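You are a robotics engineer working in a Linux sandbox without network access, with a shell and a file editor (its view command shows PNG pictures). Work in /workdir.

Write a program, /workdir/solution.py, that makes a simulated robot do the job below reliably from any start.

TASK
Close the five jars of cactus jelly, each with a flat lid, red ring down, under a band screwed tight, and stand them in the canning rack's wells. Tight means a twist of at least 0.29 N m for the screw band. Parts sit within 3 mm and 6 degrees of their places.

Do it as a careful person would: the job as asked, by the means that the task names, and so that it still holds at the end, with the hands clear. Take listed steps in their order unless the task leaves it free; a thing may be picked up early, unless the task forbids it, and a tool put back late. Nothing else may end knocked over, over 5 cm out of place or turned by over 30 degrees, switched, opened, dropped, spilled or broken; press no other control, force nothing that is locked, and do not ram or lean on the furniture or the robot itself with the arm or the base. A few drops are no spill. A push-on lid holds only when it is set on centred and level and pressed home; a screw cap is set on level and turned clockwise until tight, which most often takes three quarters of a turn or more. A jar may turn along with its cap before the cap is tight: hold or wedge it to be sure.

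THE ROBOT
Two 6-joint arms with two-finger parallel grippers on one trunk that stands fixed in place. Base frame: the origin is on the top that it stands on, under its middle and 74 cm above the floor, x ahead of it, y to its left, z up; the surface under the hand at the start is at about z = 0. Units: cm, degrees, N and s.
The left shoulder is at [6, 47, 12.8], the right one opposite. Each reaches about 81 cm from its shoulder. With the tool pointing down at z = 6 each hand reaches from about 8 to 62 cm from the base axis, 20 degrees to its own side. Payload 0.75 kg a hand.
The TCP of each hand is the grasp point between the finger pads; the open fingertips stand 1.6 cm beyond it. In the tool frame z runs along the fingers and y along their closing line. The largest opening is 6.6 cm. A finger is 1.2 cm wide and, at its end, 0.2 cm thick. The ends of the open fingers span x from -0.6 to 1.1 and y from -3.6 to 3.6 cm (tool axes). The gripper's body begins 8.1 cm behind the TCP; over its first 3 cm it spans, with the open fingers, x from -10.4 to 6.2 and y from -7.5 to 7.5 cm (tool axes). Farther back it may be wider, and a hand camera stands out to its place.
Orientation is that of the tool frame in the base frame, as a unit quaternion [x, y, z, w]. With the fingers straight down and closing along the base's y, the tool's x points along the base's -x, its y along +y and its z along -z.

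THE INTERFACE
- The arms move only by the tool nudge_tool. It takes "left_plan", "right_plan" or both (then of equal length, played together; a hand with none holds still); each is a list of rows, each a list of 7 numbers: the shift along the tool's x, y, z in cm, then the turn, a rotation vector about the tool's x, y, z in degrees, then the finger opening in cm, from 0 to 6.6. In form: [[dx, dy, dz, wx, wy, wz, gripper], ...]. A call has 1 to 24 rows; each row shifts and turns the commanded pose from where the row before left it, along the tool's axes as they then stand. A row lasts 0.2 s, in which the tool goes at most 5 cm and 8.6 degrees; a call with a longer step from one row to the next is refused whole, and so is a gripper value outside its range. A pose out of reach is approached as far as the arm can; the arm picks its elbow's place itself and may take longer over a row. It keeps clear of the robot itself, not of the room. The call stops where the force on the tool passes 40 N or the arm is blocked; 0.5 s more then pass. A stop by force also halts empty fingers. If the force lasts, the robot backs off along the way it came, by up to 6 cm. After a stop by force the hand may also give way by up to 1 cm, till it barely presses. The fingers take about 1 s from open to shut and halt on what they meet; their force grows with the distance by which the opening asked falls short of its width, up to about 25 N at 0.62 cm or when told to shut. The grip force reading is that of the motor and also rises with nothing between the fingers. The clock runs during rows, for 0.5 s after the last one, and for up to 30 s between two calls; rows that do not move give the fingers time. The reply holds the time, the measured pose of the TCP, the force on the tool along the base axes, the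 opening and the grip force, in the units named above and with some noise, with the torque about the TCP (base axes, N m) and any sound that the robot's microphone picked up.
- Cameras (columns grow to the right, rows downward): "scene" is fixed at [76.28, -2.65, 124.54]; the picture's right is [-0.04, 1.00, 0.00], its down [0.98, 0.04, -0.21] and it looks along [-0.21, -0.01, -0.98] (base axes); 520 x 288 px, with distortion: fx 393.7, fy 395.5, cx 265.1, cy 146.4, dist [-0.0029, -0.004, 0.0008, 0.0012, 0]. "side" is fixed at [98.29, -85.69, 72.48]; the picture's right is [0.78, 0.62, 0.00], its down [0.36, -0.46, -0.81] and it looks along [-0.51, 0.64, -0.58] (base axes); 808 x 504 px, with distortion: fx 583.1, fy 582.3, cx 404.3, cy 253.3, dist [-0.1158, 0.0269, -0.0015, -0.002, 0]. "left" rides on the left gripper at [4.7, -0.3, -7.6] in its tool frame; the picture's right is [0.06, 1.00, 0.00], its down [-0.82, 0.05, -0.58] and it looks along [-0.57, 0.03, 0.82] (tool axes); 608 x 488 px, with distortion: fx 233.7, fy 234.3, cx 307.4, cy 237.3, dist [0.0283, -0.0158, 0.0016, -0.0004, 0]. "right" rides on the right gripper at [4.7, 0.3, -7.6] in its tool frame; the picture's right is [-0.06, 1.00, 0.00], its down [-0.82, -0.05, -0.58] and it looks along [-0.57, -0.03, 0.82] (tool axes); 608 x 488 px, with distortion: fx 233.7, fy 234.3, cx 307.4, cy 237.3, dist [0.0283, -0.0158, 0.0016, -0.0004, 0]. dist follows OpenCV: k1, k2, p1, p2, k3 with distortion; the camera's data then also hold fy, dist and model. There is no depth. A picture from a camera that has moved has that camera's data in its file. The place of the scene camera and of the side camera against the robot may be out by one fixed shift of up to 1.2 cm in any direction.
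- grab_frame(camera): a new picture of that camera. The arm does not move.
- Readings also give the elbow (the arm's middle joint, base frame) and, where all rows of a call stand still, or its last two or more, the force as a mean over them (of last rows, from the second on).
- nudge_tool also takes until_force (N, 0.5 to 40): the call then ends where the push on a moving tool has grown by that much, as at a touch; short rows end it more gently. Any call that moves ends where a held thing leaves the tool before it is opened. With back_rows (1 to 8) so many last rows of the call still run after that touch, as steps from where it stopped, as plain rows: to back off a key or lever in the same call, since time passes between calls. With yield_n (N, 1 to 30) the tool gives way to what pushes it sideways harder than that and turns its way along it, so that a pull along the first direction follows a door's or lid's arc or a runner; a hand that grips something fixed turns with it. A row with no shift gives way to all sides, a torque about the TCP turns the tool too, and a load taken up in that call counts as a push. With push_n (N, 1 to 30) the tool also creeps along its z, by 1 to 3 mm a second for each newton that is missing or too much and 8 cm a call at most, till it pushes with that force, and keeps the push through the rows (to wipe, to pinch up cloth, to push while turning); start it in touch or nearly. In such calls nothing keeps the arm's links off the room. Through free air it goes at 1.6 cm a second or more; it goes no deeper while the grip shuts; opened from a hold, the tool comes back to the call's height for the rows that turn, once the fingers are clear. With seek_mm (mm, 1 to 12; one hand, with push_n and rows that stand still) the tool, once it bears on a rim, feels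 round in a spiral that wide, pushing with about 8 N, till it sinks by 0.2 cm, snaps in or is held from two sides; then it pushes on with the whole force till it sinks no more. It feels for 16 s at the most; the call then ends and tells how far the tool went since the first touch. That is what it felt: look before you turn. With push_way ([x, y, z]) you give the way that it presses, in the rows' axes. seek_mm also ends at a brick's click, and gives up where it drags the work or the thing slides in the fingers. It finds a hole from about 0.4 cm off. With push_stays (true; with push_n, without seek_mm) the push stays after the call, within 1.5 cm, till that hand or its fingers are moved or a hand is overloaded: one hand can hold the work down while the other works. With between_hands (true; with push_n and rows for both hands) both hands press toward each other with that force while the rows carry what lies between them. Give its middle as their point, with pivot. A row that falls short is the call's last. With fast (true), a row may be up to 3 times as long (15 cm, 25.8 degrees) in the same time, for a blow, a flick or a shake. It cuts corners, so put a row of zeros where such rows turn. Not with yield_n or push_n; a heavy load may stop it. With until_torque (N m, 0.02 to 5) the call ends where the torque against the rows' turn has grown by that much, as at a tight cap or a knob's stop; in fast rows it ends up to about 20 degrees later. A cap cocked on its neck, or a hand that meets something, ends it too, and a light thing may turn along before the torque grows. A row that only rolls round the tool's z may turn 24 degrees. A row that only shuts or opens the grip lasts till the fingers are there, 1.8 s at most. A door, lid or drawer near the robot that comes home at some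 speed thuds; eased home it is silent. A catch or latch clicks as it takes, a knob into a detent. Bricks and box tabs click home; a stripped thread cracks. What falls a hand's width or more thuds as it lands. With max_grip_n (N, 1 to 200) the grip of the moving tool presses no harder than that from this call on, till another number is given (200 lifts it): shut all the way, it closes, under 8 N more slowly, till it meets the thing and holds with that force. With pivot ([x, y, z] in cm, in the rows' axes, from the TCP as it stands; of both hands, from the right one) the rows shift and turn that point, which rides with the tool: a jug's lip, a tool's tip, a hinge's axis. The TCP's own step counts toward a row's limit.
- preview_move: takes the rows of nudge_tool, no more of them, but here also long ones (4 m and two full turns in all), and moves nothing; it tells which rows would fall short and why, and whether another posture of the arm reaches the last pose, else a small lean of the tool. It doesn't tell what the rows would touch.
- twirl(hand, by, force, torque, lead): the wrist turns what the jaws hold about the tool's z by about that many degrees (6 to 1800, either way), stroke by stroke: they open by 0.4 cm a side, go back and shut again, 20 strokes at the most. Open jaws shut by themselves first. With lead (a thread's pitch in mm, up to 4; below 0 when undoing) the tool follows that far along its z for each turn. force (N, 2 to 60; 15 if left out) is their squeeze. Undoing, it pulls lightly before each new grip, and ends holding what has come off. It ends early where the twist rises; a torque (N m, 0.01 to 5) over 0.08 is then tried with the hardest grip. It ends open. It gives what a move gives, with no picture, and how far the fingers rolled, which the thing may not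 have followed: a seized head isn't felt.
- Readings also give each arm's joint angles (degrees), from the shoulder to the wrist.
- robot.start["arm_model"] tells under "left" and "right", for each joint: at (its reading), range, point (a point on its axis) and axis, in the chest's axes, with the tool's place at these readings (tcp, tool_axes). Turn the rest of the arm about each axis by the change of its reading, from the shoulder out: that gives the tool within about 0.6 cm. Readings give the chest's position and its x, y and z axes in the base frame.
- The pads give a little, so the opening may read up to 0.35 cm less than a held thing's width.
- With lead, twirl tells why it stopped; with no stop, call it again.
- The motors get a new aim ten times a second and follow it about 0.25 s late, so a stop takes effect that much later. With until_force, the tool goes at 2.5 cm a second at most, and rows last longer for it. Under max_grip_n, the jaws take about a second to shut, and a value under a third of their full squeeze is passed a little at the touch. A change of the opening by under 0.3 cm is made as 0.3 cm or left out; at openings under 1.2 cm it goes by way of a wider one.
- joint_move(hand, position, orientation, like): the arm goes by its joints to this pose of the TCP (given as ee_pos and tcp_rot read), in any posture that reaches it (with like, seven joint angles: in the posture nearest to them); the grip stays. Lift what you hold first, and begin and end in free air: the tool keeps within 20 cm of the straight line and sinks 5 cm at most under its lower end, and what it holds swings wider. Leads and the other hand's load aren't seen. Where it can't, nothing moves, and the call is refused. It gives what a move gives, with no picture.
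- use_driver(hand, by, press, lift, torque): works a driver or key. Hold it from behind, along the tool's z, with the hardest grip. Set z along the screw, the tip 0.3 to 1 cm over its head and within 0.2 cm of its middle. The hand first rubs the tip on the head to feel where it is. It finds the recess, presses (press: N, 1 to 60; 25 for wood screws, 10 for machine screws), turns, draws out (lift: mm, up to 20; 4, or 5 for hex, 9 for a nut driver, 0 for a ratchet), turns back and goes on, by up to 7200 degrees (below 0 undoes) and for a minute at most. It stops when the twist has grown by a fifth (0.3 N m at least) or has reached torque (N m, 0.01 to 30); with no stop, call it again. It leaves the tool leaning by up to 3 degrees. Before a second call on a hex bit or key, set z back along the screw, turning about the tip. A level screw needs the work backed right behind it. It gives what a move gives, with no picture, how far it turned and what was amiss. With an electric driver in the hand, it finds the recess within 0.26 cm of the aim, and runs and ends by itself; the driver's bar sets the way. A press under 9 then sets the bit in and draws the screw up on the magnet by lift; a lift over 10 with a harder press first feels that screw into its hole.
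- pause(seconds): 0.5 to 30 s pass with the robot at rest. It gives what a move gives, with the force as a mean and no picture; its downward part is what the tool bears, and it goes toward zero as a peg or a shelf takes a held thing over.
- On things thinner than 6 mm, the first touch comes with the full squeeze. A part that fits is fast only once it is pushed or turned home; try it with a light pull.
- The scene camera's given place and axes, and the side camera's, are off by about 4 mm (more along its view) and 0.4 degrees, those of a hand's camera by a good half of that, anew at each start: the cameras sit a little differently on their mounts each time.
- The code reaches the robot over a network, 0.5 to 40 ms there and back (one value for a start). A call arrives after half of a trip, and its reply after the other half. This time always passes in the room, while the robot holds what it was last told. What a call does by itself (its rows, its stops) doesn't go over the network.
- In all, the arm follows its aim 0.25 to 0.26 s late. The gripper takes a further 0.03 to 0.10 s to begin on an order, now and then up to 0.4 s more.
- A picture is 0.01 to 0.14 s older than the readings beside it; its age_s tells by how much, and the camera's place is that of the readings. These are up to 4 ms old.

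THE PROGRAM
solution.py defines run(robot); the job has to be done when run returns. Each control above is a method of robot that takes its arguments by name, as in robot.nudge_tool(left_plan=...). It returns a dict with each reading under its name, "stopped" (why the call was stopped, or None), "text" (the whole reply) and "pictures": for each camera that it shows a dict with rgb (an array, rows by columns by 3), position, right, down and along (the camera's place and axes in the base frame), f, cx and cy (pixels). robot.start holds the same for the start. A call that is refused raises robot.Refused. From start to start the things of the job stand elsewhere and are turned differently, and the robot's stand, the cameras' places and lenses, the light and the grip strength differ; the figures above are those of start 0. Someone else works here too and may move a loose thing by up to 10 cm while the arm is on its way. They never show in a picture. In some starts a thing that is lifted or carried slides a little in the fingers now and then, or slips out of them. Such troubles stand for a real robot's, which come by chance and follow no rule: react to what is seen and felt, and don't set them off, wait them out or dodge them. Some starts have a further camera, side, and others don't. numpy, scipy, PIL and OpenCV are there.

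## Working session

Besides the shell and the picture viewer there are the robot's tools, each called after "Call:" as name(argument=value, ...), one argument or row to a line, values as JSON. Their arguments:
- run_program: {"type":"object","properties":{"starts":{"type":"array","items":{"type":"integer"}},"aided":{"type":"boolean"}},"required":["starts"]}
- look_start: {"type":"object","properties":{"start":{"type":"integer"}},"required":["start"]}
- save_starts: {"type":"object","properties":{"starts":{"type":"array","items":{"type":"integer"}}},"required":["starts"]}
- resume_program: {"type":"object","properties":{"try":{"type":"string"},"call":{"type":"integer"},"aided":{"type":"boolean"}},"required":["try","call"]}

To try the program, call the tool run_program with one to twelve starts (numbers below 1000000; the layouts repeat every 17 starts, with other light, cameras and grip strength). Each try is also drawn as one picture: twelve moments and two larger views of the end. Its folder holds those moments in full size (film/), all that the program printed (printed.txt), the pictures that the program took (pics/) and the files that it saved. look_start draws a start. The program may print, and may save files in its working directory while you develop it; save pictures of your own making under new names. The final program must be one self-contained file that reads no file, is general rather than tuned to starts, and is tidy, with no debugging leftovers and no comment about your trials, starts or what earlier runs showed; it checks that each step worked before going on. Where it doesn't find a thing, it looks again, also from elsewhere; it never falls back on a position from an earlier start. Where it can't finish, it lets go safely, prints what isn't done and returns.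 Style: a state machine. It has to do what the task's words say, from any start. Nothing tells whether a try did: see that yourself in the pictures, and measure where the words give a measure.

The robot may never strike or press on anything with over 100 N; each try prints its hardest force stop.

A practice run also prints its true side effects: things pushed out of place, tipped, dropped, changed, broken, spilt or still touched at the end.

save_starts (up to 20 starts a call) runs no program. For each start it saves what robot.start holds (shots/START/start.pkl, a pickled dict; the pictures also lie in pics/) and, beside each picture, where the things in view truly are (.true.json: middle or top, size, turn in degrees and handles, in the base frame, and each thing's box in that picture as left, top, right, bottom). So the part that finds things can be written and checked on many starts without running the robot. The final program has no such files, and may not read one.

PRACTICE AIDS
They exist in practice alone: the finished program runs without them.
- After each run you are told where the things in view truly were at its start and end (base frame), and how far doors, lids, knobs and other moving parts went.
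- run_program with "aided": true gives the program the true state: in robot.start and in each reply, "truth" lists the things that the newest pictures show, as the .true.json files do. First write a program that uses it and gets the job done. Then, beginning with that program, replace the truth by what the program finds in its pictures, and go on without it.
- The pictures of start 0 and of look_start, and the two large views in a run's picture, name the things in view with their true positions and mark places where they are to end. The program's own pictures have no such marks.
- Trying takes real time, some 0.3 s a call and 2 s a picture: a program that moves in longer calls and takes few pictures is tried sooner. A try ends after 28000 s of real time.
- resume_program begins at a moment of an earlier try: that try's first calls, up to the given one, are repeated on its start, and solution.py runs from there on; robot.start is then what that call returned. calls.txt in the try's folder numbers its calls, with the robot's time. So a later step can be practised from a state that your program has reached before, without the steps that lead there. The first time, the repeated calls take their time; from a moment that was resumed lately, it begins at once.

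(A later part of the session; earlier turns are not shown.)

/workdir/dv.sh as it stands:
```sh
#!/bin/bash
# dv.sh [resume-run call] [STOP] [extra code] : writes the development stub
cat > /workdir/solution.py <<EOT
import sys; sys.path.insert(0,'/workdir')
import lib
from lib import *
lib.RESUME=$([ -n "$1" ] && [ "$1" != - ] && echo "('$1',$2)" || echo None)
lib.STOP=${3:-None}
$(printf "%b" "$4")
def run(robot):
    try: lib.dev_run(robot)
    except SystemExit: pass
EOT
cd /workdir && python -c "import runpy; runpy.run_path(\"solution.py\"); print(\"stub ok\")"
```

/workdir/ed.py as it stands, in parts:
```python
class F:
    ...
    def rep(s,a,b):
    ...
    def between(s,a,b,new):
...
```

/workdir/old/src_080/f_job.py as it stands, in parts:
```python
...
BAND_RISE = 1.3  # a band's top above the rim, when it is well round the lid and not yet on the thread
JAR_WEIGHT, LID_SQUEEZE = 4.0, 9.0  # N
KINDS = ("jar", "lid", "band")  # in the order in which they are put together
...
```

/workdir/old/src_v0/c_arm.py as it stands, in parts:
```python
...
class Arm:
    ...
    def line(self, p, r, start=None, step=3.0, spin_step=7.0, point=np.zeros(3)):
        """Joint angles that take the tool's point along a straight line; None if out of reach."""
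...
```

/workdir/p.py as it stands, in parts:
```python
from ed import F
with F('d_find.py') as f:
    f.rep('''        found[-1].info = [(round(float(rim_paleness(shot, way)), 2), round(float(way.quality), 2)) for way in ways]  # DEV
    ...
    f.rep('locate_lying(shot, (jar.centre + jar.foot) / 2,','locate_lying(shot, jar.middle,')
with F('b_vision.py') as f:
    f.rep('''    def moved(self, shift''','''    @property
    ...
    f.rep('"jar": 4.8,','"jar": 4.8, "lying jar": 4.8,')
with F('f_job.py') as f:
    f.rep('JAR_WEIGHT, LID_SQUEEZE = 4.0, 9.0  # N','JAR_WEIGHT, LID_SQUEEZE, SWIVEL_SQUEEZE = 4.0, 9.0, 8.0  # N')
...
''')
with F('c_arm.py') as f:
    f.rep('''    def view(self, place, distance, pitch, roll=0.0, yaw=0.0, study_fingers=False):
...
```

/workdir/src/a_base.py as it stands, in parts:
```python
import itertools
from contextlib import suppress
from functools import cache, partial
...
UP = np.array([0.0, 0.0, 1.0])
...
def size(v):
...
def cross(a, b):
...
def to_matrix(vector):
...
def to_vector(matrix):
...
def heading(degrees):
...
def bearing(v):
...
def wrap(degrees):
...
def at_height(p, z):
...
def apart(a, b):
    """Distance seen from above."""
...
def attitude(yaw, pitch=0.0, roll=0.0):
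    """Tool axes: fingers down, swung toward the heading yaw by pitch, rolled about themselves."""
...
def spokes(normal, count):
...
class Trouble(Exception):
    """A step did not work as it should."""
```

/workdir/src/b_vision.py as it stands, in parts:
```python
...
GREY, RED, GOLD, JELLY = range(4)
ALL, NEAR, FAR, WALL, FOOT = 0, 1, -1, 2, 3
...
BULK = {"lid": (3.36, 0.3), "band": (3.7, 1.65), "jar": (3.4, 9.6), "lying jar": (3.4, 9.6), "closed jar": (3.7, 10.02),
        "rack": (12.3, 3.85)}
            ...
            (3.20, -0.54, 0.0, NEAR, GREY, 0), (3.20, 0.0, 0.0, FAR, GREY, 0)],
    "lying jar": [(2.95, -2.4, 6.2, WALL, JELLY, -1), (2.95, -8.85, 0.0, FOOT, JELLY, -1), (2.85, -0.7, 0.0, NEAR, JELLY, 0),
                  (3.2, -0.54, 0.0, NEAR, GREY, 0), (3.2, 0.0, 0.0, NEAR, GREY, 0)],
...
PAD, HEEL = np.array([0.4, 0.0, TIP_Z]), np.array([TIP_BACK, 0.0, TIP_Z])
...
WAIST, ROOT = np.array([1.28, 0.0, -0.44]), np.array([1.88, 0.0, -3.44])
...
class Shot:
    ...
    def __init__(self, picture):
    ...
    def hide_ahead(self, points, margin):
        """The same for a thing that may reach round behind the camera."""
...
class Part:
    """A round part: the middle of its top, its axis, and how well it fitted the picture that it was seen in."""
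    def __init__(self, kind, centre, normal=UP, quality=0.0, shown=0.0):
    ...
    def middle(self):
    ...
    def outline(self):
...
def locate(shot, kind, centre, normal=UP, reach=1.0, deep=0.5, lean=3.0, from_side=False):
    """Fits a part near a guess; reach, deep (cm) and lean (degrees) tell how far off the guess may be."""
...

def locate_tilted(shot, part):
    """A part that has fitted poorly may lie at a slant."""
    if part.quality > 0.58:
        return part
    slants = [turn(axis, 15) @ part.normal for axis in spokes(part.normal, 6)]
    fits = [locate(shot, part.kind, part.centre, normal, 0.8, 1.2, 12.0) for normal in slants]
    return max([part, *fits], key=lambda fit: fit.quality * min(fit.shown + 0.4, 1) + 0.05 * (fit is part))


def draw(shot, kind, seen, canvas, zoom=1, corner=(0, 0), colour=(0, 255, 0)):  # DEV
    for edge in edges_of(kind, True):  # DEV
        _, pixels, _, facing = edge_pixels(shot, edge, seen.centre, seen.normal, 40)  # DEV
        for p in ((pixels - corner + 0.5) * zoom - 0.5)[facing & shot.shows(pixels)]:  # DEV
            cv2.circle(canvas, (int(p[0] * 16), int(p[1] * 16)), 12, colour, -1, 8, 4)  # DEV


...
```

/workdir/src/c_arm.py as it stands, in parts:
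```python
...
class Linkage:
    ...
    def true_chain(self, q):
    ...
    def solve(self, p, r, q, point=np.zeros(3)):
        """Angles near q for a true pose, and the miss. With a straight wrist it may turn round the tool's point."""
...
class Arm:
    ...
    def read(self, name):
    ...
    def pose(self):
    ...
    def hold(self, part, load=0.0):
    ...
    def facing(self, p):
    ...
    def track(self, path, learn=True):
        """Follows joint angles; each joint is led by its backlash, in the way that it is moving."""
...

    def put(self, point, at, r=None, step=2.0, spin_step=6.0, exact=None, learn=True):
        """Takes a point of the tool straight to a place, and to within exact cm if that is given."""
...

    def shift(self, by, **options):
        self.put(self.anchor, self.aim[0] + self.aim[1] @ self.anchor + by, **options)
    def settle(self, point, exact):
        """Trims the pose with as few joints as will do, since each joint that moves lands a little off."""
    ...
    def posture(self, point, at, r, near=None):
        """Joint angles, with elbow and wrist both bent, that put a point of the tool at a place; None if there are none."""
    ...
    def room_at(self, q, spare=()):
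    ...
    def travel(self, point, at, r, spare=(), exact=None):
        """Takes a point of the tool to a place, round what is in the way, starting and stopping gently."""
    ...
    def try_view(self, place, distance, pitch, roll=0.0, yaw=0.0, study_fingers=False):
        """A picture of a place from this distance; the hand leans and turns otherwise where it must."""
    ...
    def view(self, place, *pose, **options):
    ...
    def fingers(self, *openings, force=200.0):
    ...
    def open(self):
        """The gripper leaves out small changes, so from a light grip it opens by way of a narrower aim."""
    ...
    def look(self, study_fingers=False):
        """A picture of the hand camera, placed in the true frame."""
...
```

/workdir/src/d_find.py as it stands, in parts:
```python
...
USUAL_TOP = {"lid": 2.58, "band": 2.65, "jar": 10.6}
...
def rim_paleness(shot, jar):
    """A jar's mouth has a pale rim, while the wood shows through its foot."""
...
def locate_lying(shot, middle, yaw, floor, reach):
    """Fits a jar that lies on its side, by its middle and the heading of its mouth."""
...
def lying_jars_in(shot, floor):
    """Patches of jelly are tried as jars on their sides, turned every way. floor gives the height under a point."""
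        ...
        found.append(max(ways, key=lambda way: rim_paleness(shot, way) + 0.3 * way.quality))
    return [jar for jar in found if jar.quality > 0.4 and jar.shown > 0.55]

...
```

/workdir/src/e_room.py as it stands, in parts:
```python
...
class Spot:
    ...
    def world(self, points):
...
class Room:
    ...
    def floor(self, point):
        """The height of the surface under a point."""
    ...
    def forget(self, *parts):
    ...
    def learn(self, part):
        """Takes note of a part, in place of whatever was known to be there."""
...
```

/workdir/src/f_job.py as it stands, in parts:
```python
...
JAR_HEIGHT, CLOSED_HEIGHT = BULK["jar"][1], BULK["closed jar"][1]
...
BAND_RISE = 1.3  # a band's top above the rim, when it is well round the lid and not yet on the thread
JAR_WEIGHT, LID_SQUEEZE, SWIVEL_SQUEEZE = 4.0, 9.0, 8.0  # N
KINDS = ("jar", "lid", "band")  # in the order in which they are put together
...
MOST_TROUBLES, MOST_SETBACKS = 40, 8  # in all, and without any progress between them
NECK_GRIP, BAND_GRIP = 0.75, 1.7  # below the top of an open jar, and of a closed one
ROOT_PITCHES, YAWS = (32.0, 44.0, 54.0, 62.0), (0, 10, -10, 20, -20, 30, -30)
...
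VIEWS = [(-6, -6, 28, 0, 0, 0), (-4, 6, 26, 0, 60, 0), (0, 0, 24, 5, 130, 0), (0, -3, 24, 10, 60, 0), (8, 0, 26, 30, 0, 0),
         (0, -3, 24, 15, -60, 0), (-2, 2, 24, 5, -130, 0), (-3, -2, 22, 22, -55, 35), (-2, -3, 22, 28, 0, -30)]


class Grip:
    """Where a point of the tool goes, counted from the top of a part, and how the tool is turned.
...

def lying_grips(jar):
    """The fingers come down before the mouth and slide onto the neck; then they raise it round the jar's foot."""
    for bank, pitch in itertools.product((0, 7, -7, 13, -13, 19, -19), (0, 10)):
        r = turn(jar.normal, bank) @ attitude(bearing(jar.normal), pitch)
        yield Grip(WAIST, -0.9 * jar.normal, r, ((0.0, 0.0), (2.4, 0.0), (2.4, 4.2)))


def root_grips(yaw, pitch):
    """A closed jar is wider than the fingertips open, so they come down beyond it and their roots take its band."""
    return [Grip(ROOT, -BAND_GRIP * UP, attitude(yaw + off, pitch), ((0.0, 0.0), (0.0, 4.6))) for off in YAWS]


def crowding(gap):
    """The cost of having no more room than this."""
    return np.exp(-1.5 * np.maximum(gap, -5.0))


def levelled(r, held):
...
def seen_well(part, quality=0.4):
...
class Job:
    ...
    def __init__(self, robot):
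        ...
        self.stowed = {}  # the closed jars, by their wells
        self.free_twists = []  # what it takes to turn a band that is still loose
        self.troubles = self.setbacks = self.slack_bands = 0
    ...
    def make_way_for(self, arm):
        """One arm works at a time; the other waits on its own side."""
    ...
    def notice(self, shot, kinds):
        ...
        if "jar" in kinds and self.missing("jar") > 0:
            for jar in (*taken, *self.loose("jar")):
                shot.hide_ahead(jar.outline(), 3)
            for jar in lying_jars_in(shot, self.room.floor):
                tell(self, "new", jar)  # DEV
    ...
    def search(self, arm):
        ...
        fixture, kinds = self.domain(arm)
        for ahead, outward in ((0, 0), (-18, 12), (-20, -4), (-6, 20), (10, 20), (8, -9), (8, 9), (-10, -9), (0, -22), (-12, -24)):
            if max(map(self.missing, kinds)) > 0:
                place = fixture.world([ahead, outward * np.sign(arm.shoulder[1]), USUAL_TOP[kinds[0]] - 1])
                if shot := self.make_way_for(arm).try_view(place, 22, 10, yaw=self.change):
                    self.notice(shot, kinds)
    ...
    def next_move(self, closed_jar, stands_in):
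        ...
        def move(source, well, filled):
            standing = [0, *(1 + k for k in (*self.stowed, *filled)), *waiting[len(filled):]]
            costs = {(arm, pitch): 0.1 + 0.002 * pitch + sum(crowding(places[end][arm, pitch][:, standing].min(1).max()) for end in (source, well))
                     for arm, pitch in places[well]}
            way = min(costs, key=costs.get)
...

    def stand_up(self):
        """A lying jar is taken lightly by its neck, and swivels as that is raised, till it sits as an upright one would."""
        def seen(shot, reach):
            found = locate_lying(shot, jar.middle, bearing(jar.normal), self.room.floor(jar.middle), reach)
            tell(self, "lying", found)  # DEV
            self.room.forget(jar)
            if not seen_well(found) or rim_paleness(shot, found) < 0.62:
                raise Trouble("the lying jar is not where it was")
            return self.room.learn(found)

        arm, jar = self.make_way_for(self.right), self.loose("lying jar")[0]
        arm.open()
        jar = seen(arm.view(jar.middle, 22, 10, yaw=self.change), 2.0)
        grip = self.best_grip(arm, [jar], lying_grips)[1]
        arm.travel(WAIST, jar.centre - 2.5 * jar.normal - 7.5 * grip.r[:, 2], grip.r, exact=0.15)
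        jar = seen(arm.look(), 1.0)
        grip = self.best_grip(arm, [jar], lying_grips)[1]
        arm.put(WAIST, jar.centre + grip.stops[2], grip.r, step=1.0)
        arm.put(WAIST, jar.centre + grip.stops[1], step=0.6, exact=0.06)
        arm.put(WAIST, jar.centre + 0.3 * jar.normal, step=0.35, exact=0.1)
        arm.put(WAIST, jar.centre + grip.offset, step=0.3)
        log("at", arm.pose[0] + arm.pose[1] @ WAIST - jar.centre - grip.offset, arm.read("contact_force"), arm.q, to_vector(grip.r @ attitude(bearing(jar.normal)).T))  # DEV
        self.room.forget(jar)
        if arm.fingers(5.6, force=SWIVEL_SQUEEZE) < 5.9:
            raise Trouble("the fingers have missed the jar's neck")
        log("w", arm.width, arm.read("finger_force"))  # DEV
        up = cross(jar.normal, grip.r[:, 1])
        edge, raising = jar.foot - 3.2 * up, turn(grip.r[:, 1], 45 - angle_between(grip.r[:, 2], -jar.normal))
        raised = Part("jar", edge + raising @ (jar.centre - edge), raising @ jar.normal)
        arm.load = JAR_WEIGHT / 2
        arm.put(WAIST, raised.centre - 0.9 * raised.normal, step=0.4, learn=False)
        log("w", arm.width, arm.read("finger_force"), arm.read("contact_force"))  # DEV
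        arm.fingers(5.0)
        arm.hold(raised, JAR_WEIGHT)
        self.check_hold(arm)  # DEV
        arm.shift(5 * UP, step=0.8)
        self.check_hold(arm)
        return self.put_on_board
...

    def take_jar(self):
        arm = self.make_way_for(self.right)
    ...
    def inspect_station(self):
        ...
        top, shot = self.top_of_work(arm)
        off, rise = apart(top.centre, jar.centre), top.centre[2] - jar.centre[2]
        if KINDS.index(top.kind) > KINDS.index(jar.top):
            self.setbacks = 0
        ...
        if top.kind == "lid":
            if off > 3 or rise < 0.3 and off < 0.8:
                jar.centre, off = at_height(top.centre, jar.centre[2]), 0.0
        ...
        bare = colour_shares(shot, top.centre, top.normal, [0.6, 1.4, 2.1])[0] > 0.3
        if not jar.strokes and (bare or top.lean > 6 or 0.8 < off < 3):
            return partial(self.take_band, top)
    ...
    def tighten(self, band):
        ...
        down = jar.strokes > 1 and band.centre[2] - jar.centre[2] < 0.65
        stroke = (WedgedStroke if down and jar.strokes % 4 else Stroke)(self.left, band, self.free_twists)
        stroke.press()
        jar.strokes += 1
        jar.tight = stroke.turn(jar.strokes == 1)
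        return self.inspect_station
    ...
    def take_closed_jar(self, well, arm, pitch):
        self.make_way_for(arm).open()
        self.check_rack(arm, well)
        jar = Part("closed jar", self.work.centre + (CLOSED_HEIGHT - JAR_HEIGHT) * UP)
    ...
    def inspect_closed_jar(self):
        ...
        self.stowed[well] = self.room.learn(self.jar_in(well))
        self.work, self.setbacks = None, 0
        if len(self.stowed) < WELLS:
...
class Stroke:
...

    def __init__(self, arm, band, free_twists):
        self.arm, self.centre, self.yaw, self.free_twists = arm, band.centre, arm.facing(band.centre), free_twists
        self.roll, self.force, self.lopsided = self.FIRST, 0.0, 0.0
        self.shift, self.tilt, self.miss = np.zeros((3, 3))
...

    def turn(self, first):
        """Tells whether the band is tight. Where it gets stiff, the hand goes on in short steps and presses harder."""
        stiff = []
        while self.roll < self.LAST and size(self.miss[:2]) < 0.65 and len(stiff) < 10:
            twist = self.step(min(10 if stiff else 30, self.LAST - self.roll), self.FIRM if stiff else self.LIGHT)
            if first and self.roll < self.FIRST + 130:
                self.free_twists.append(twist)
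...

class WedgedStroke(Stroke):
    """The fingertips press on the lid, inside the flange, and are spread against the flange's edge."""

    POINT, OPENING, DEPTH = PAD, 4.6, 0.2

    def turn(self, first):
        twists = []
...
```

```bash
cd /workdir && cp -r src old/src_082 && cat > p1.py <<'E'
from ed import F
with F('b_vision.py') as f:
    f.rep('(2.95, -2.4, 6.2, WALL, JELLY, -1), (2.95, -8.85, 0.0, FOOT, JELLY, -1)','(3.05, -2.4, 6.2, WALL, JELLY, -1), (3.05, -8.85, 0.0, FOOT, JELLY, -1)')
    f.between('def locate_tilted','def draw(','''def locate_tilted(shot, part):
    """A part that has fitted poorly may lie at a slant."""
    def merit(fit):
        return fit.quality * min(fit.shown + 0.4, 1) + 0.05 * (fit is part)

    best = part
    for slant, count, enough in ((15, 6, 0.58), (30, 9, 0.4)):
        if best.quality < enough:
            normals = [turn(axis, slant) @ part.normal for axis in spokes(part.normal, count)]
            best = max([best, *(locate(shot, part.kind, part.centre, normal, 0.8, 1.2, 12.0) for normal in normals)], key=merit)
    return best


''')
with F('d_find.py') as f:
    f.rep('if jar.quality > 0.4 and jar.shown > 0.55]','if jar.quality > 0.38 and jar.shown > 0.55]')
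with F('c_arm.py') as f:
    f.between('    def put(self','    def shift(self','''    def line(self, q, point, at, r, step, spin_step=6.0):
        """The postures that take a point of the tool from where it is in a posture straight to a place."""
        p0, r0 = self.model.true_chain(q)[:2]
        spin, first, path = to_vector(r0.T @ r), p0 + r0 @ point, []
        n = int(max(1, np.ceil(size(at - first) / step), np.ceil(size(spin) / spin_step)))
        for share in np.arange(1, n + 1) / n:
            axes = r0 @ to_matrix(spin * share)
            q, miss = self.model.solve(first + share * (at - first) - axes @ point, axes, q, point)
            if miss > (0.4 if share == 1 else 2.0):
                raise Trouble(f"the {self.hand} hand does not reach {at.round()}")
            path.append(q)
        return path

    def put(self, point, at, r=None, step=2.0, spin_step=6.0, exact=None, learn=True):
        """Takes a point of the tool straight to a place, and to within exact cm if that is given."""
        r = self.aim[1] if r is None else r
        self.track(self.line(self.q, point, at, r, step, spin_step), learn)
        self.aim, self.anchor = (at - r @ point, r), point
        if exact:
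            self.settle(point, exact)

    def room_along(self, q, point, poses, spare):
        """The least room on straight lines through these places and attitudes, with elbow and wrist kept bent."""
        path = [q]
        try:
            for at, r in poses:
                path += self.line(path[-1], point, at, r, 2.5, 8.0)
        except Trouble:
            return -np.inf
        return min(min(self.room_at(q, spare), 0.1 * (q[2] - 25), 0.1 * (q[4] - 15)) for q in path)

''')
with F('f_job.py') as f:
    f.rep('JAR_WEIGHT, LID_SQUEEZE, SWIVEL_SQUEEZE = 4.0, 9.0, 8.0','JAR_WEIGHT, LID_SQUEEZE = 4.0, 9.0')
    f.rep('NECK_GRIP, BAND_GRIP = 0.75, 1.7  # below the top of an open jar, and of a closed one',
          'NECK_GRIP, LYING_GRIP, BAND_GRIP = 0.75, 1.1, 1.7  # from the top of an open jar, of a lying one and of a closed one')
    f.between('def lying_grips','def root_grips','''def lying_grips(jar):
    """The fingertips come down over the very end of the neck, which rolls to their middle."""
    for bank, pitch in itertools.product((0, 7, -7, 13, -13, 19, -19), (0, 10)):
        r = turn(jar.normal, bank) @ attitude(bearing(jar.normal), pitch)
        yield Grip(WAIST, -LYING_GRIP * jar.normal, r, ((0.0, 0.0), (0.0, 5.5)))


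def raisings(jar, spot, last_yaw):
    """Ways for the hand to raise a lying jar till it hangs by its neck, and to swing round with it to a spot."""
    yaw, height = bearing(jar.normal), JAR_HEIGHT - LYING_GRIP + 2.0
    nearest = wrap(last_yaw - yaw)
    for by, pitch, share in itertools.product((nearest, nearest - np.copysign(360, nearest)), (38, 30), (0, 0.25, 0.5, 0.75)):
        places = np.linspace(jar.middle + (height - BULK[jar.kind][0]) * UP, spot + height * UP, 5)
        yield [(at, attitude(yaw + by * turned, pitch)) for at, turned in zip(places, np.linspace(share, 1, 5))]


''')
    f.rep('''            for jar in (*taken, *self.loose("jar")):
                shot.hide_ahead(jar.outline(), 3)
            for jar in lying_jars_in(shot, self.room.floor):''','''            shot = copy.copy(shot)
            shot.clear = shot.clear.copy()
            for jar in (*taken, *self.loose("jar")):
                shot.hide_ahead(jar.outline(), 3)
            for jar in lying_jars_in(shot, self.room.floor):''')
    f.rep('''        for ahead, outward in ((0, 0), (-18, 12), (-20, -4), (-6, 20), (10, 20), (8, -9), (8, 9), (-10, -9), (0, -22), (-12, -24)):
            if max(map(self.missing, kinds)) > 0:
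                place = fixture.world([ahead, outward * np.sign(arm.shoulder[1]), USUAL_TOP[kinds[0]] - 1])
                if shot := self.make_way_for(arm).try_view(place, 22, 10, yaw=self.change):''','''        for ahead, outward in SEARCH:
            if max(map(self.missing, kinds)) > 0:
                place = fixture.world([ahead, outward * np.sign(arm.shoulder[1]), USUAL_TOP[kinds[0]] - 1])
                if shot := self.make_way_for(arm).try_view(place, 22, 10 if ahead > -20 else -4, yaw=self.change):''')
    f.rep('''(-3, -2, 22, 22, -55, 35), (-2, -3, 22, 28, 0, -30)]
''','''(-3, -2, 22, 22, -55, 35), (-2, -3, 22, 28, 0, -30)]
# Where missing parts are looked for, from the middle of the mat or the board: ahead, and outward.
SEARCH = [(-3, 0), (-22, 14), (-24, -3), (-6, 20), (10, 20), (8, -9), (8, 9), (-12, -9), (0, -22), (-12, -24)]
''')
    f.between('    def stand_up(self','    def take_jar(self','''    def stand_up(self):
        """A lying jar is taken by its neck. It swivels between the fingers as that is raised, and is stood on the board."""
        def seen(shot, reach):
            found = locate_lying(shot, jar.middle, bearing(jar.normal), self.room.floor(jar.middle), reach)
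            tell(self, "lying", found)  # DEV
            self.room.forget(jar)
            if not seen_well(found, 0.33) or rim_paleness(shot, found) < 0.62:
                raise Trouble("the lying jar is not where it was")
            return self.room.learn(found)

        arm, jar = self.make_way_for(self.right), self.loose("lying jar")[0]
        arm.open()
        jar = seen(arm.view(jar.middle - 3 * heading(arm.facing(jar.middle)), 22, 3, yaw=self.change), 2.0)
        grip = self.best_grip(arm, [jar], lying_grips)[1]
        arm.travel(WAIST, jar.centre - 3.5 * jar.normal - 7.5 * grip.r[:, 2], grip.r, exact=0.15)
        jar = seen(arm.look(), 1.0)
        grip, spot = self.best_grip(arm, [jar], lying_grips)[1], self.free_spot(arm)
        neck, down = jar.centre + grip.offset, cross(grip.r[:, 1], jar.normal)
        arm.put(WAIST, neck - 4.2 * down, grip.r, step=1.0, exact=0.08)
        way = max(raisings(jar, spot, arm.facing(spot)), key=lambda way: min(arm.room_along(arm.q, WAIST, way, [jar]), 1.0))
        log("way", arm.room_along(arm.q, WAIST, way, [jar]), [(at, round(bearing(r[:, 2]))) for at, r in way], down)  # DEV
        arm.put(WAIST, neck, step=0.3)
        log("at", arm.pose[0] + arm.pose[1] @ WAIST - neck, arm.read("contact_force"), arm.q)  # DEV
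        if arm.fingers(5.0) < 5.8:
            raise Trouble("the fingers have missed the jar's neck")
        log("w", arm.width, arm.read("finger_force"))  # DEV
        self.room.forget(jar)
        arm.load = JAR_WEIGHT
        arm.put(WAIST, *way[0], step=0.4, spin_step=2.5, learn=False)
        arm.hold(Part("jar", way[0][0] + LYING_GRIP * UP), JAR_WEIGHT)
        self.check_hold(arm)
        for at, r in way[1:]:
            arm.put(WAIST, at, r, step=1.2, spin_step=5.0)
        self.room.learn(self.set_down(arm, spot))
        return self.next_step

''')
    f.rep('''        off, rise = apart(top.centre, jar.centre), top.centre[2] - jar.centre[2]
''','''        off = apart(top.centre, jar.centre)
        if off > 3:
            jar.centre = at_height(top.centre, jar.centre[2] + self.room.floor(top.centre) - self.room.floor(jar.centre))
            return self.inspect_station
        rise = top.centre[2] - jar.centre[2]
''')
    f.rep('if off > 3 or rise < 0.3 and off < 0.8:','if rise < 0.3 and off < 0.8:')
    f.rep('top.lean > 6 or 0.8 < off < 3)','top.lean > 6 or off > 0.8)')
    f.rep('''        self.free_twists = []  # what''','''        self.tried = []  # the ways to the rack that have been begun with the jar in work
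        self.free_twists = []  # what''')
    f.rep('''            costs = {(arm, pitch): 0.1 + 0.002 * pitch + sum(crowding(places[end][arm, pitch][:, standing].min(1).max()) for end in (source, well))
                     for arm, pitch in places[well]}''','''            costs = {way: 0.1 + 0.002 * way[1] + 0.6 * (source == "here") * self.tried.count((well, *way))
                     + sum(crowding(places[end][way][:, standing].min(1).max()) for end in (source, well)) for way in places[well]}''')
    f.rep('''        self.make_way_for(arm).open()
        self.check_rack(arm, well)''','''        self.tried.append((well, arm, pitch))
        self.make_way_for(arm).open()
        self.check_rack(arm, well)''')
    f.rep("self.work, self.setbacks = None, 0","self.work, self.tried, self.setbacks = None, [], 0")
    f.rep('''WedgedStroke(Stroke):
    """The fingertips press on the lid, inside the flange, and are spread against the flange's edge."""

    POINT, OPENING, DEPTH = PAD, 4.6, 0.2

    def turn(self, first):''','''WedgedStroke(Stroke):
    """The fingertips press on the lid, inside the flange, and are spread against the flange's edge."""

    POINT, OPENING, DEPTH = PAD, 4.6, 0.2

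    def turn(self):''')
    f.rep('''    def turn(self, first):
        """Tells whether the band is tight. Where it gets stiff, the hand goes on in short steps and presses harder."""
        stiff = []''','''    def turn(self):
        """Tells whether the band is tight. Where it gets stiff, the hand goes on in short steps and presses harder."""
        stiff = []''')
    f.rep('if first and self.roll < self.FIRST + 130:','if self.loose and self.roll < self.FIRST + 130:')
    f.rep('''    def __init__(self, arm, band, free_twists):
        self.arm, self.centre, self.yaw, self.free_twists = arm, band.centre, arm.facing(band.centre), free_twists
''','''    def __init__(self, arm, band, loose, free_twists):
        self.arm, self.centre, self.yaw = arm, band.centre, arm.facing(band.centre)
        self.loose, self.free_twists = loose, free_twists
''')
    f.rep("(self.left, band, self.free_twists)","(self.left, band, not jar.strokes, self.free_twists)")
    f.rep("stroke.turn(jar.strokes == 1)","stroke.turn()")
with F('a_base.py') as f:
    f.rep('import itertools\n','import copy\nimport itertools\n')
E
python p1.py && cat > t60.py <<'E'
from t37 import *
from t51 import LY
HEAD={0:-88,4:-84,7:-179,11:-173,15:-88}
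for n,ps in LY.items():
    job,s,tr=layout(n); arm=job.right; job.station=job.room.mat.origin
    for p in ps:
        nrm=heading(HEAD[n]); jar=Part('lying jar',np.array([*p,3.4])+4.8*nrm,nrm)
        job.room.parts=[jar]+[Part('lying jar',np.array([*o,3.4])+4.8*nrm,nrm) for o in ps if o!=p]
        g=job.best_grip(arm,[jar],lying_grips)[1]; spot=job.free_spot(arm)
        down=cross(g.r[:,1],jar.normal)
        q=arm.posture(WAIST,jar.centre+g.offset-4.2*down,g.r); t=time.time()
        ways=list(raisings(jar,spot,arm.facing(spot))); gaps=np.array([arm.room_along(q,WAIST,w,[jar]) for w in ways])
        print(n,'gap %.1f'%job.room_for(arm,jar,g),to_vector(g.r@attitude(HEAD[n]).T),down,spot,q,'\n    ',gaps,'%.1f s'%(time.time()-t), arm.posture(WAIST,jar.centre-3.5*nrm-7.5*g.r[:,2],g.r))
E
OMP_NUM_THREADS=1 python -u t60.py 3
```

```text
0 gap 22.3 [0. 0. 0.] [ 0.  0. -1.] [ 52.41 -33.73   1.  ] [-28.41  -2.9  124.94   0.05  57.98  59.51] 
     [0.91 0.86 0.72 0.43 2.07 1.98 1.77 1.52 -inf -inf -inf 0.91 -inf -inf -inf 2.07] 0.6 s [-24.28  -8.17 123.63   0.05  64.56  63.65]
4 gap 22.9 [ -8.55 -13.94  -1.13] [ 0.22  0.02 -0.97] [ 52.72 -36.45   1.  ] [-18.49  47.86  46.1   -3.99  70.19  67.43] 
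     [0.94 0.94 0.94 0.94 0.34 2.11 2.11 2.11 -inf -inf -inf -inf -inf -inf -inf -inf] 0.4 s [-15.23  40.89  53.01  -4.92  70.51  70.86]
7 gap 0.6 [ 7.    0.12 -0.  ] [-0.    0.12 -0.99] [ 53.18 -39.56   1.  ] [  19.44  -24.89  146.19    7.94   56.68 -165.87] 
     [0.93 0.92 0.88 0.75 1.14 1.12 1.   0.74 -inf -inf -inf -inf -inf -inf -inf -inf] 0.9 s [  16.26  -23.9   138.38    7.52   63.82 -168.02]
11 gap 25.2 [0. 0. 0.] [ 0. -0. -1.] [ 51.27 -32.42   1.  ] [-21.94 -26.89 147.13   0.03  59.72 150.99] 
     [-inf -inf -inf -inf -inf -inf -inf -inf 0.92 0.91 0.85 0.68 2.1  2.07 1.99 1.73] 0.8 s [-18.57 -25.85 139.33   0.02  66.48 154.36]
15 gap 3.3 [0. 0. 0.] [ 0.  0. -1.] [ 52.08 -33.44   1.  ] [-22.76  18.17  96.05   0.04  65.79  65.16] 
     [0.93 0.9  0.79 0.48 2.12 2.06 1.88 1.61 -inf -inf -inf 0.95 -inf -inf -inf 2.13] 0.6 s [-19.74  14.2   95.24   0.04  70.58  68.18]
15 gap 3.3 [0. 0. 0.] [ 0.  0. -1.] [ 52.08 -33.44   1.  ] [-31.16   0.56 120.77   0.04  58.69  56.75] 
     [0.9  0.84 0.68 0.44 2.05 1.96 1.72 1.53 -inf -inf -inf 0.9  -inf -inf -inf 2.07] 0.6 s [-27.4   -4.72 119.86   0.04  64.87  60.52]
```

```bash
cd /workdir && sed -i 's/arm.room_along(arm.q, WAIST, way, \[jar\]), 1.0))/arm.room_along(arm.q, WAIST, way, [jar]), 0.6))/' src/f_job.py && ./dv.sh - - "lambda job,name: name in ('take_jar','take_lid','take_band')" "lib.HALT=True\nimport e12"
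```

```text
stub ok
```

Call:
run_program(
  starts=[0,4,7,11,15],
  aided=true,
)

```text
start 0: the program ran to its end; ended at 151 s after 81 calls; force stops 0; side effects: none; picture: runs/083_start0/film.png
truly, at the start (base frame, cm): canning rack middle [45.5, -4.0, 1.9], turned 92.0 degrees; jelly jar middle [60.8, -47.2, 5.8], turned -63.0 degrees; flat lid middle [59.2, 17.0, 2.4], turned 89.0 degrees; jelly jar middle [55.9, -27.6, 5.8], turned 163.0 degrees; flat lid middle [59.3, 27.4, 2.4], turned 89.0 degrees; jelly jar middle [45.8, -31.3, 5.8], turned 0.0 degrees; flat lid middle [59.4, 37.8, 2.4], turned 89.0 degrees; jelly jar middle [32.1, -56.2, 3.4], turned 2.0 degrees; flat lid middle [59.5, 48.2, 2.4], turned 89.0 degrees; jelly jar middle [35.0, -34.8, 5.8], turned -8.0 degrees; flat lid middle [48.2, 22.3, 2.4], turned 89.0 degrees; screw band middle [37.2, 17.2, 1.8], turned 89.0 degrees; screw band middle [35.6, 28.2, 1.8], turned -80.0 degrees; screw band middle [37.4, 38.0, 1.8], turned 89.0 degrees; screw band middle [32.9, 51.1, 1.5], turned 91.0 degrees; screw band middle [48.4, 44.2, 1.8], turned 45.0 degrees
truly, at the end (base frame, cm): canning rack middle [45.5, -4.0, 1.9], turned 92.0 degrees; jelly jar middle [60.8, -47.2, 5.8], turned -63.0 degrees; flat lid middle [59.2, 17.0, 2.4], turned 89.0 degrees; jelly jar middle [55.9, -27.6, 5.8], turned 163.0 degrees; flat lid middle [59.3, 27.4, 2.4], turned 89.0 degrees; jelly jar middle [45.8, -31.3, 5.8], turned 0.0 degrees; flat lid middle [59.4, 37.8, 2.4], turned 89.0 degrees; jelly jar middle [49.5, -42.5, 5.8], turned 174.0 degrees; flat lid middle [59.5, 48.2, 2.4], turned 89.0 degrees; jelly jar middle [35.0, -34.8, 5.8], turned -8.0 degrees;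 flat lid middle [48.2, 22.3, 2.4], turned 89.0 degrees; screw band middle [37.2, 17.2, 1.8], turned 89.0 degrees; screw band middle [35.6, 28.2, 1.8], turned -80.0 degrees; screw band middle [37.4, 38.0, 1.8], turned 89.0 degrees; screw band middle [32.9, 51.1, 1.5], turned 91.0 degrees; screw band middle [48.4, 44.2, 1.8], turned 45.0 degrees

start 4: the program ran to its end; ended at 151 s after 80 calls; force stops 0; side effects: cj jar3 is still touched; picture: runs/083_start4/film.png
truly, at the start (base frame, cm): canning rack middle [48.2, -8.7, 1.9], turned 89.0 degrees; jelly jar middle [50.2, -28.9, 5.8], turned -85.0 degrees; flat lid middle [62.1, 10.5, 2.4], turned 88.0 degrees; jelly jar middle [43.3, -47.5, 5.8], turned -151.0 degrees; flat lid middle [62.5, 20.8, 2.4], turned 88.0 degrees; jelly jar middle [67.0, -29.1, 5.8], turned -114.0 degrees; flat lid middle [63.0, 31.2, 2.4], turned 88.0 degrees; jelly jar middle [64.4, -62.7, 3.4], turned 6.0 degrees; flat lid middle [63.4, 41.6, 2.4], turned 88.0 degrees; jelly jar middle [40.5, -29.8, 5.8], turned -89.0 degrees; flat lid middle [51.3, 16.1, 2.4], turned 88.0 degrees; screw band middle [40.1, 11.4, 1.8], turned 88.0 degrees; screw band middle [42.7, 20.8, 1.8], turned 170.0 degrees; screw band middle [41.0, 32.1, 1.8], turned 88.0 degrees; screw band middle [38.7, 43.9, 1.8], turned -144.0 degrees; screw band middle [52.4, 47.4, 1.6], turned -34.0 degrees
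truly, at the end (base frame, cm): canning rack middle [48.2, -8.7, 1.9], turned 89.0 degrees; jelly jar middle [50.2, -28.9, 5.8], turned -85.0 degrees; flat lid middle [62.1, 10.5, 2.4], turned 88.0 degrees; jelly jar middle [43.3, -47.5, 5.8], turned -151.0 degrees; flat lid middle [62.5, 20.8, 2.4], turned 88.0 degrees; jelly jar middle [67.0, -29.1, 5.8], turned -114.0 degrees; flat lid middle [63.0, 31.2, 2.4], turned 88.0 degrees; jelly jar middle [61.0, -45.5, 6.3], turned 150.0 degrees; flat lid middle [63.4, 41.6, 2.4], turned 88.0 degrees; jelly jar middle [40.5, -29.7, 5.8], turned -89.0 degrees; flat lid middle [51.3, 16.1, 2.4], turned 88.0 degrees; screw band middle [40.1, 11.4, 1.8], turned 88.0 degrees; screw band middle [42.7, 20.8, 1.8], turned 170.0 degrees; screw band middle [41.0, 32.1, 1.8], turned 88.0 degrees; screw band middle [38.7, 43.9, 1.8], turned -144.0 degrees; screw band middle [52.4, 47.4, 1.6], turned -34.0 degrees

start 7: the program ran to its end; ended at 176 s after 86 calls; force stops 0; side effects: none; picture: runs/083_start7/film.png
truly, at the start (base frame, cm): canning rack middle [49.3, -11.5, 1.9], turned 84.0 degrees; jelly jar middle [52.9, -35.5, 5.8], turned 135.0 degrees; flat lid middle [62.4, 11.2, 2.4], turned 88.0 degrees; jelly jar middle [67.9, -33.0, 5.8], turned -100.0 degrees; flat lid middle [62.7, 21.6, 2.4], turned 88.0 degrees; jelly jar middle [51.3, -53.7, 5.8], turned 16.0 degrees; flat lid middle [63.0, 32.0, 2.4], turned 88.0 degrees; jelly jar middle [42.1, -47.2, 5.8], turned 172.0 degrees; flat lid middle [63.3, 42.4, 2.4], turned 88.0 degrees; jelly jar middle [28.3, -37.9, 3.4], turned 91.0 degrees; flat lid middle [51.6, 16.7, 2.4], turned 88.0 degrees; screw band middle [39.5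, 34.6, 1.8], turned 151.0 degrees; screw band middle [40.3, 13.5, 1.8], turned 47.0 degrees; screw band middle [50.6, 26.4, 1.8], turned 11.0 degrees; screw band middle [51.4, 47.2, 1.8], turned -169.0 degrees; screw band middle [52.2, 37.5, 1.8], turned 88.0 degrees
truly, at the end (base frame, cm): canning rack middle [49.3, -11.5, 1.9], turned 84.0 degrees; jelly jar middle [52.9, -35.5, 5.8], turned 135.0 degrees; flat lid middle [62.4, 11.2, 2.4], turned 88.0 degrees; jelly jar middle [67.9, -33.0, 5.8], turned -100.0 degrees; flat lid middle [62.7, 21.6, 2.4], turned 88.0 degrees; jelly jar middle [51.3, -53.7, 5.8], turned 16.0 degrees; flat lid middle [63.0, 32.0, 2.4], turned 88.0 degrees; jelly jar middle [45.0, -49.1, 5.8], turned 124.0 degrees; flat lid middle [63.3, 42.4, 2.4], turned 88.0 degrees; jelly jar middle [66.7, -48.4, 5.8], turned 174.0 degrees; flat lid middle [51.6, 16.7, 2.4], turned 88.0 degrees; screw band middle [39.5, 34.6, 1.8], turned 151.0 degrees; screw band middle [40.3, 13.5, 1.8], turned 47.0 degrees; screw band middle [50.6, 26.4, 1.8], turned 11.0 degrees; screw band middle [51.4, 47.2, 1.8], turned -169.0 degrees; screw band middle [52.2, 37.5, 1.8], turned 88.0 degrees

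start 11: the program ran to its end; ended at 192 s after 95 calls; force stops 0; side effects: none; picture: runs/083_start11/film.png
truly, at the start (base frame, cm): canning rack middle [53.7, -10.9, 1.9], turned 87.0 degrees; jelly jar middle [64.4, -48.0, 5.8], turned 137.0 degrees; flat lid middle [65.1, 10.1, 2.4], turned 91.0 degrees; jelly jar middle [59.3, -36.6, 5.8], turned 138.0 degrees; flat lid middle [65.0, 20.5, 2.4], turned 91.0 degrees; jelly jar middle [51.9, -53.3, 5.8], turned -60.0 degrees; flat lid middle [64.9, 30.9, 2.4], turned 91.0 degrees; jelly jar middle [27.3, -53.0, 3.4], turned 97.0 degrees; flat lid middle [64.7, 41.3, 2.4], turned 91.0 degrees; jelly jar middle [41.9, -37.3, 5.8], turned 129.0 degrees; flat lid middle [54.0, 15.2, 2.4], turned 91.0 degrees; screw band middle [43.1, 9.8, 1.8], turned 91.0 degrees; screw band middle [43.0, 20.2, 1.8], turned 91.0 degrees; screw band middle [42.9, 30.6, 1.8], turned 91.0 degrees; screw band middle [39.1, 45.8, 1.5], turned -143.0 degrees; screw band middle [52.1, 43.3, 1.8], turned -2.0 degrees
truly, at the end (base frame, cm): canning rack middle [53.7, -10.9, 1.9], turned 87.0 degrees; jelly jar middle [64.4, -48.0, 5.8], turned 137.0 degrees; flat lid middle [65.1, 10.1, 2.4], turned 91.0 degrees; jelly jar middle [59.3, -36.6, 5.8], turned 138.0 degrees; flat lid middle [65.0, 20.5, 2.4], turned 91.0 degrees; jelly jar middle [51.9, -53.3, 5.8], turned -60.0 degrees; flat lid middle [64.9, 30.9, 2.4], turned 91.0 degrees; jelly jar middle [40.1, -49.3, 5.8], turned -102.0 degrees; flat lid middle [64.7, 41.3, 2.4], turned 91.0 degrees; jelly jar middle [41.9, -37.3, 5.8], turned 129.0 degrees; flat lid middle [54.0, 15.2, 2.4], turned 91.0 degrees; screw band middle [43.1, 9.8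, 1.8], turned 91.0 degrees; screw band middle [43.0, 20.2, 1.8], turned 91.0 degrees; screw band middle [42.9, 30.6, 1.8], turned 91.0 degrees; screw band middle [39.1, 45.8, 1.5], turned -143.0 degrees; screw band middle [52.1, 43.3, 1.8], turned -2.0 degrees

start 15: the program ran to its end; ended at 199 s after 110 calls; force stops 0; side effects: none; picture: runs/083_start15/film.png
truly, at the start (base frame, cm): canning rack middle [47.9, -4.5, 1.9], turned 91.0 degrees; jelly jar middle [31.8, -34.9, 5.8], turned 115.0 degrees; flat lid middle [60.5, 16.0, 2.4], turned 92.0 degrees; jelly jar middle [47.0, -23.3, 5.8], turned -22.0 degrees; flat lid middle [60.1, 26.4, 2.4], turned 92.0 degrees; jelly jar middle [56.6, -48.6, 5.8], turned -134.0 degrees; flat lid middle [59.6, 36.8, 2.4], turned 92.0 degrees; jelly jar middle [44.9, -58.4, 3.4], turned -177.0 degrees; flat lid middle [59.2, 47.2, 2.4], turned 92.0 degrees; jelly jar middle [33.1, -58.5, 3.4], turned 1.0 degrees; flat lid middle [49.3, 20.7, 2.4], turned 92.0 degrees; screw band middle [38.5, 15.0, 1.8], turned 92.0 degrees; screw band middle [38.1, 25.4, 1.8], turned 92.0 degrees; screw band middle [37.8, 38.3, 1.8], turned 86.0 degrees; screw band middle [30.8, 51.1, 1.4], turned -2.0 degrees; screw band middle [41.9, 49.5, 1.8], turned 66.0 degrees
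truly, at the end (base frame, cm): canning rack middle [47.9, -4.5, 1.9], turned 91.0 degrees; jelly jar middle [31.8, -34.9, 5.8], turned 115.0 degrees; flat lid middle [60.5, 16.0, 2.4], turned 92.0 degrees; jelly jar middle [47.0, -23.3, 5.8], turned -22.0 degrees; flat lid middle [60.1, 26.4, 2.4], turned 92.0 degrees; jelly jar middle [56.6, -48.6, 5.8], turned -134.0 degrees; flat lid middle [59.6, 36.8, 2.4], turned 92.0 degrees; jelly jar middle [45.0, -39.5, 4.4], turned -79.0 degrees; flat lid middle [59.2, 47.2, 2.4], turned 92.0 degrees; jelly jar middle [58.1, -33.0, 5.8], turned 59.0 degrees; flat lid middle [49.3, 20.7, 2.4], turned 92.0 degrees; screw band middle [38.5, 15.0, 1.8], turned 92.0 degrees; screw band middle [38.1, 25.4, 1.8], turned 92.0 degrees; screw band middle [37.8, 38.3, 1.8], turned 86.0 degrees; screw band middle [30.8, 51.1, 1.4], turned -2.0 degrees; screw band middle [41.9, 49.5, 1.8], turned 66.0 degrees
```

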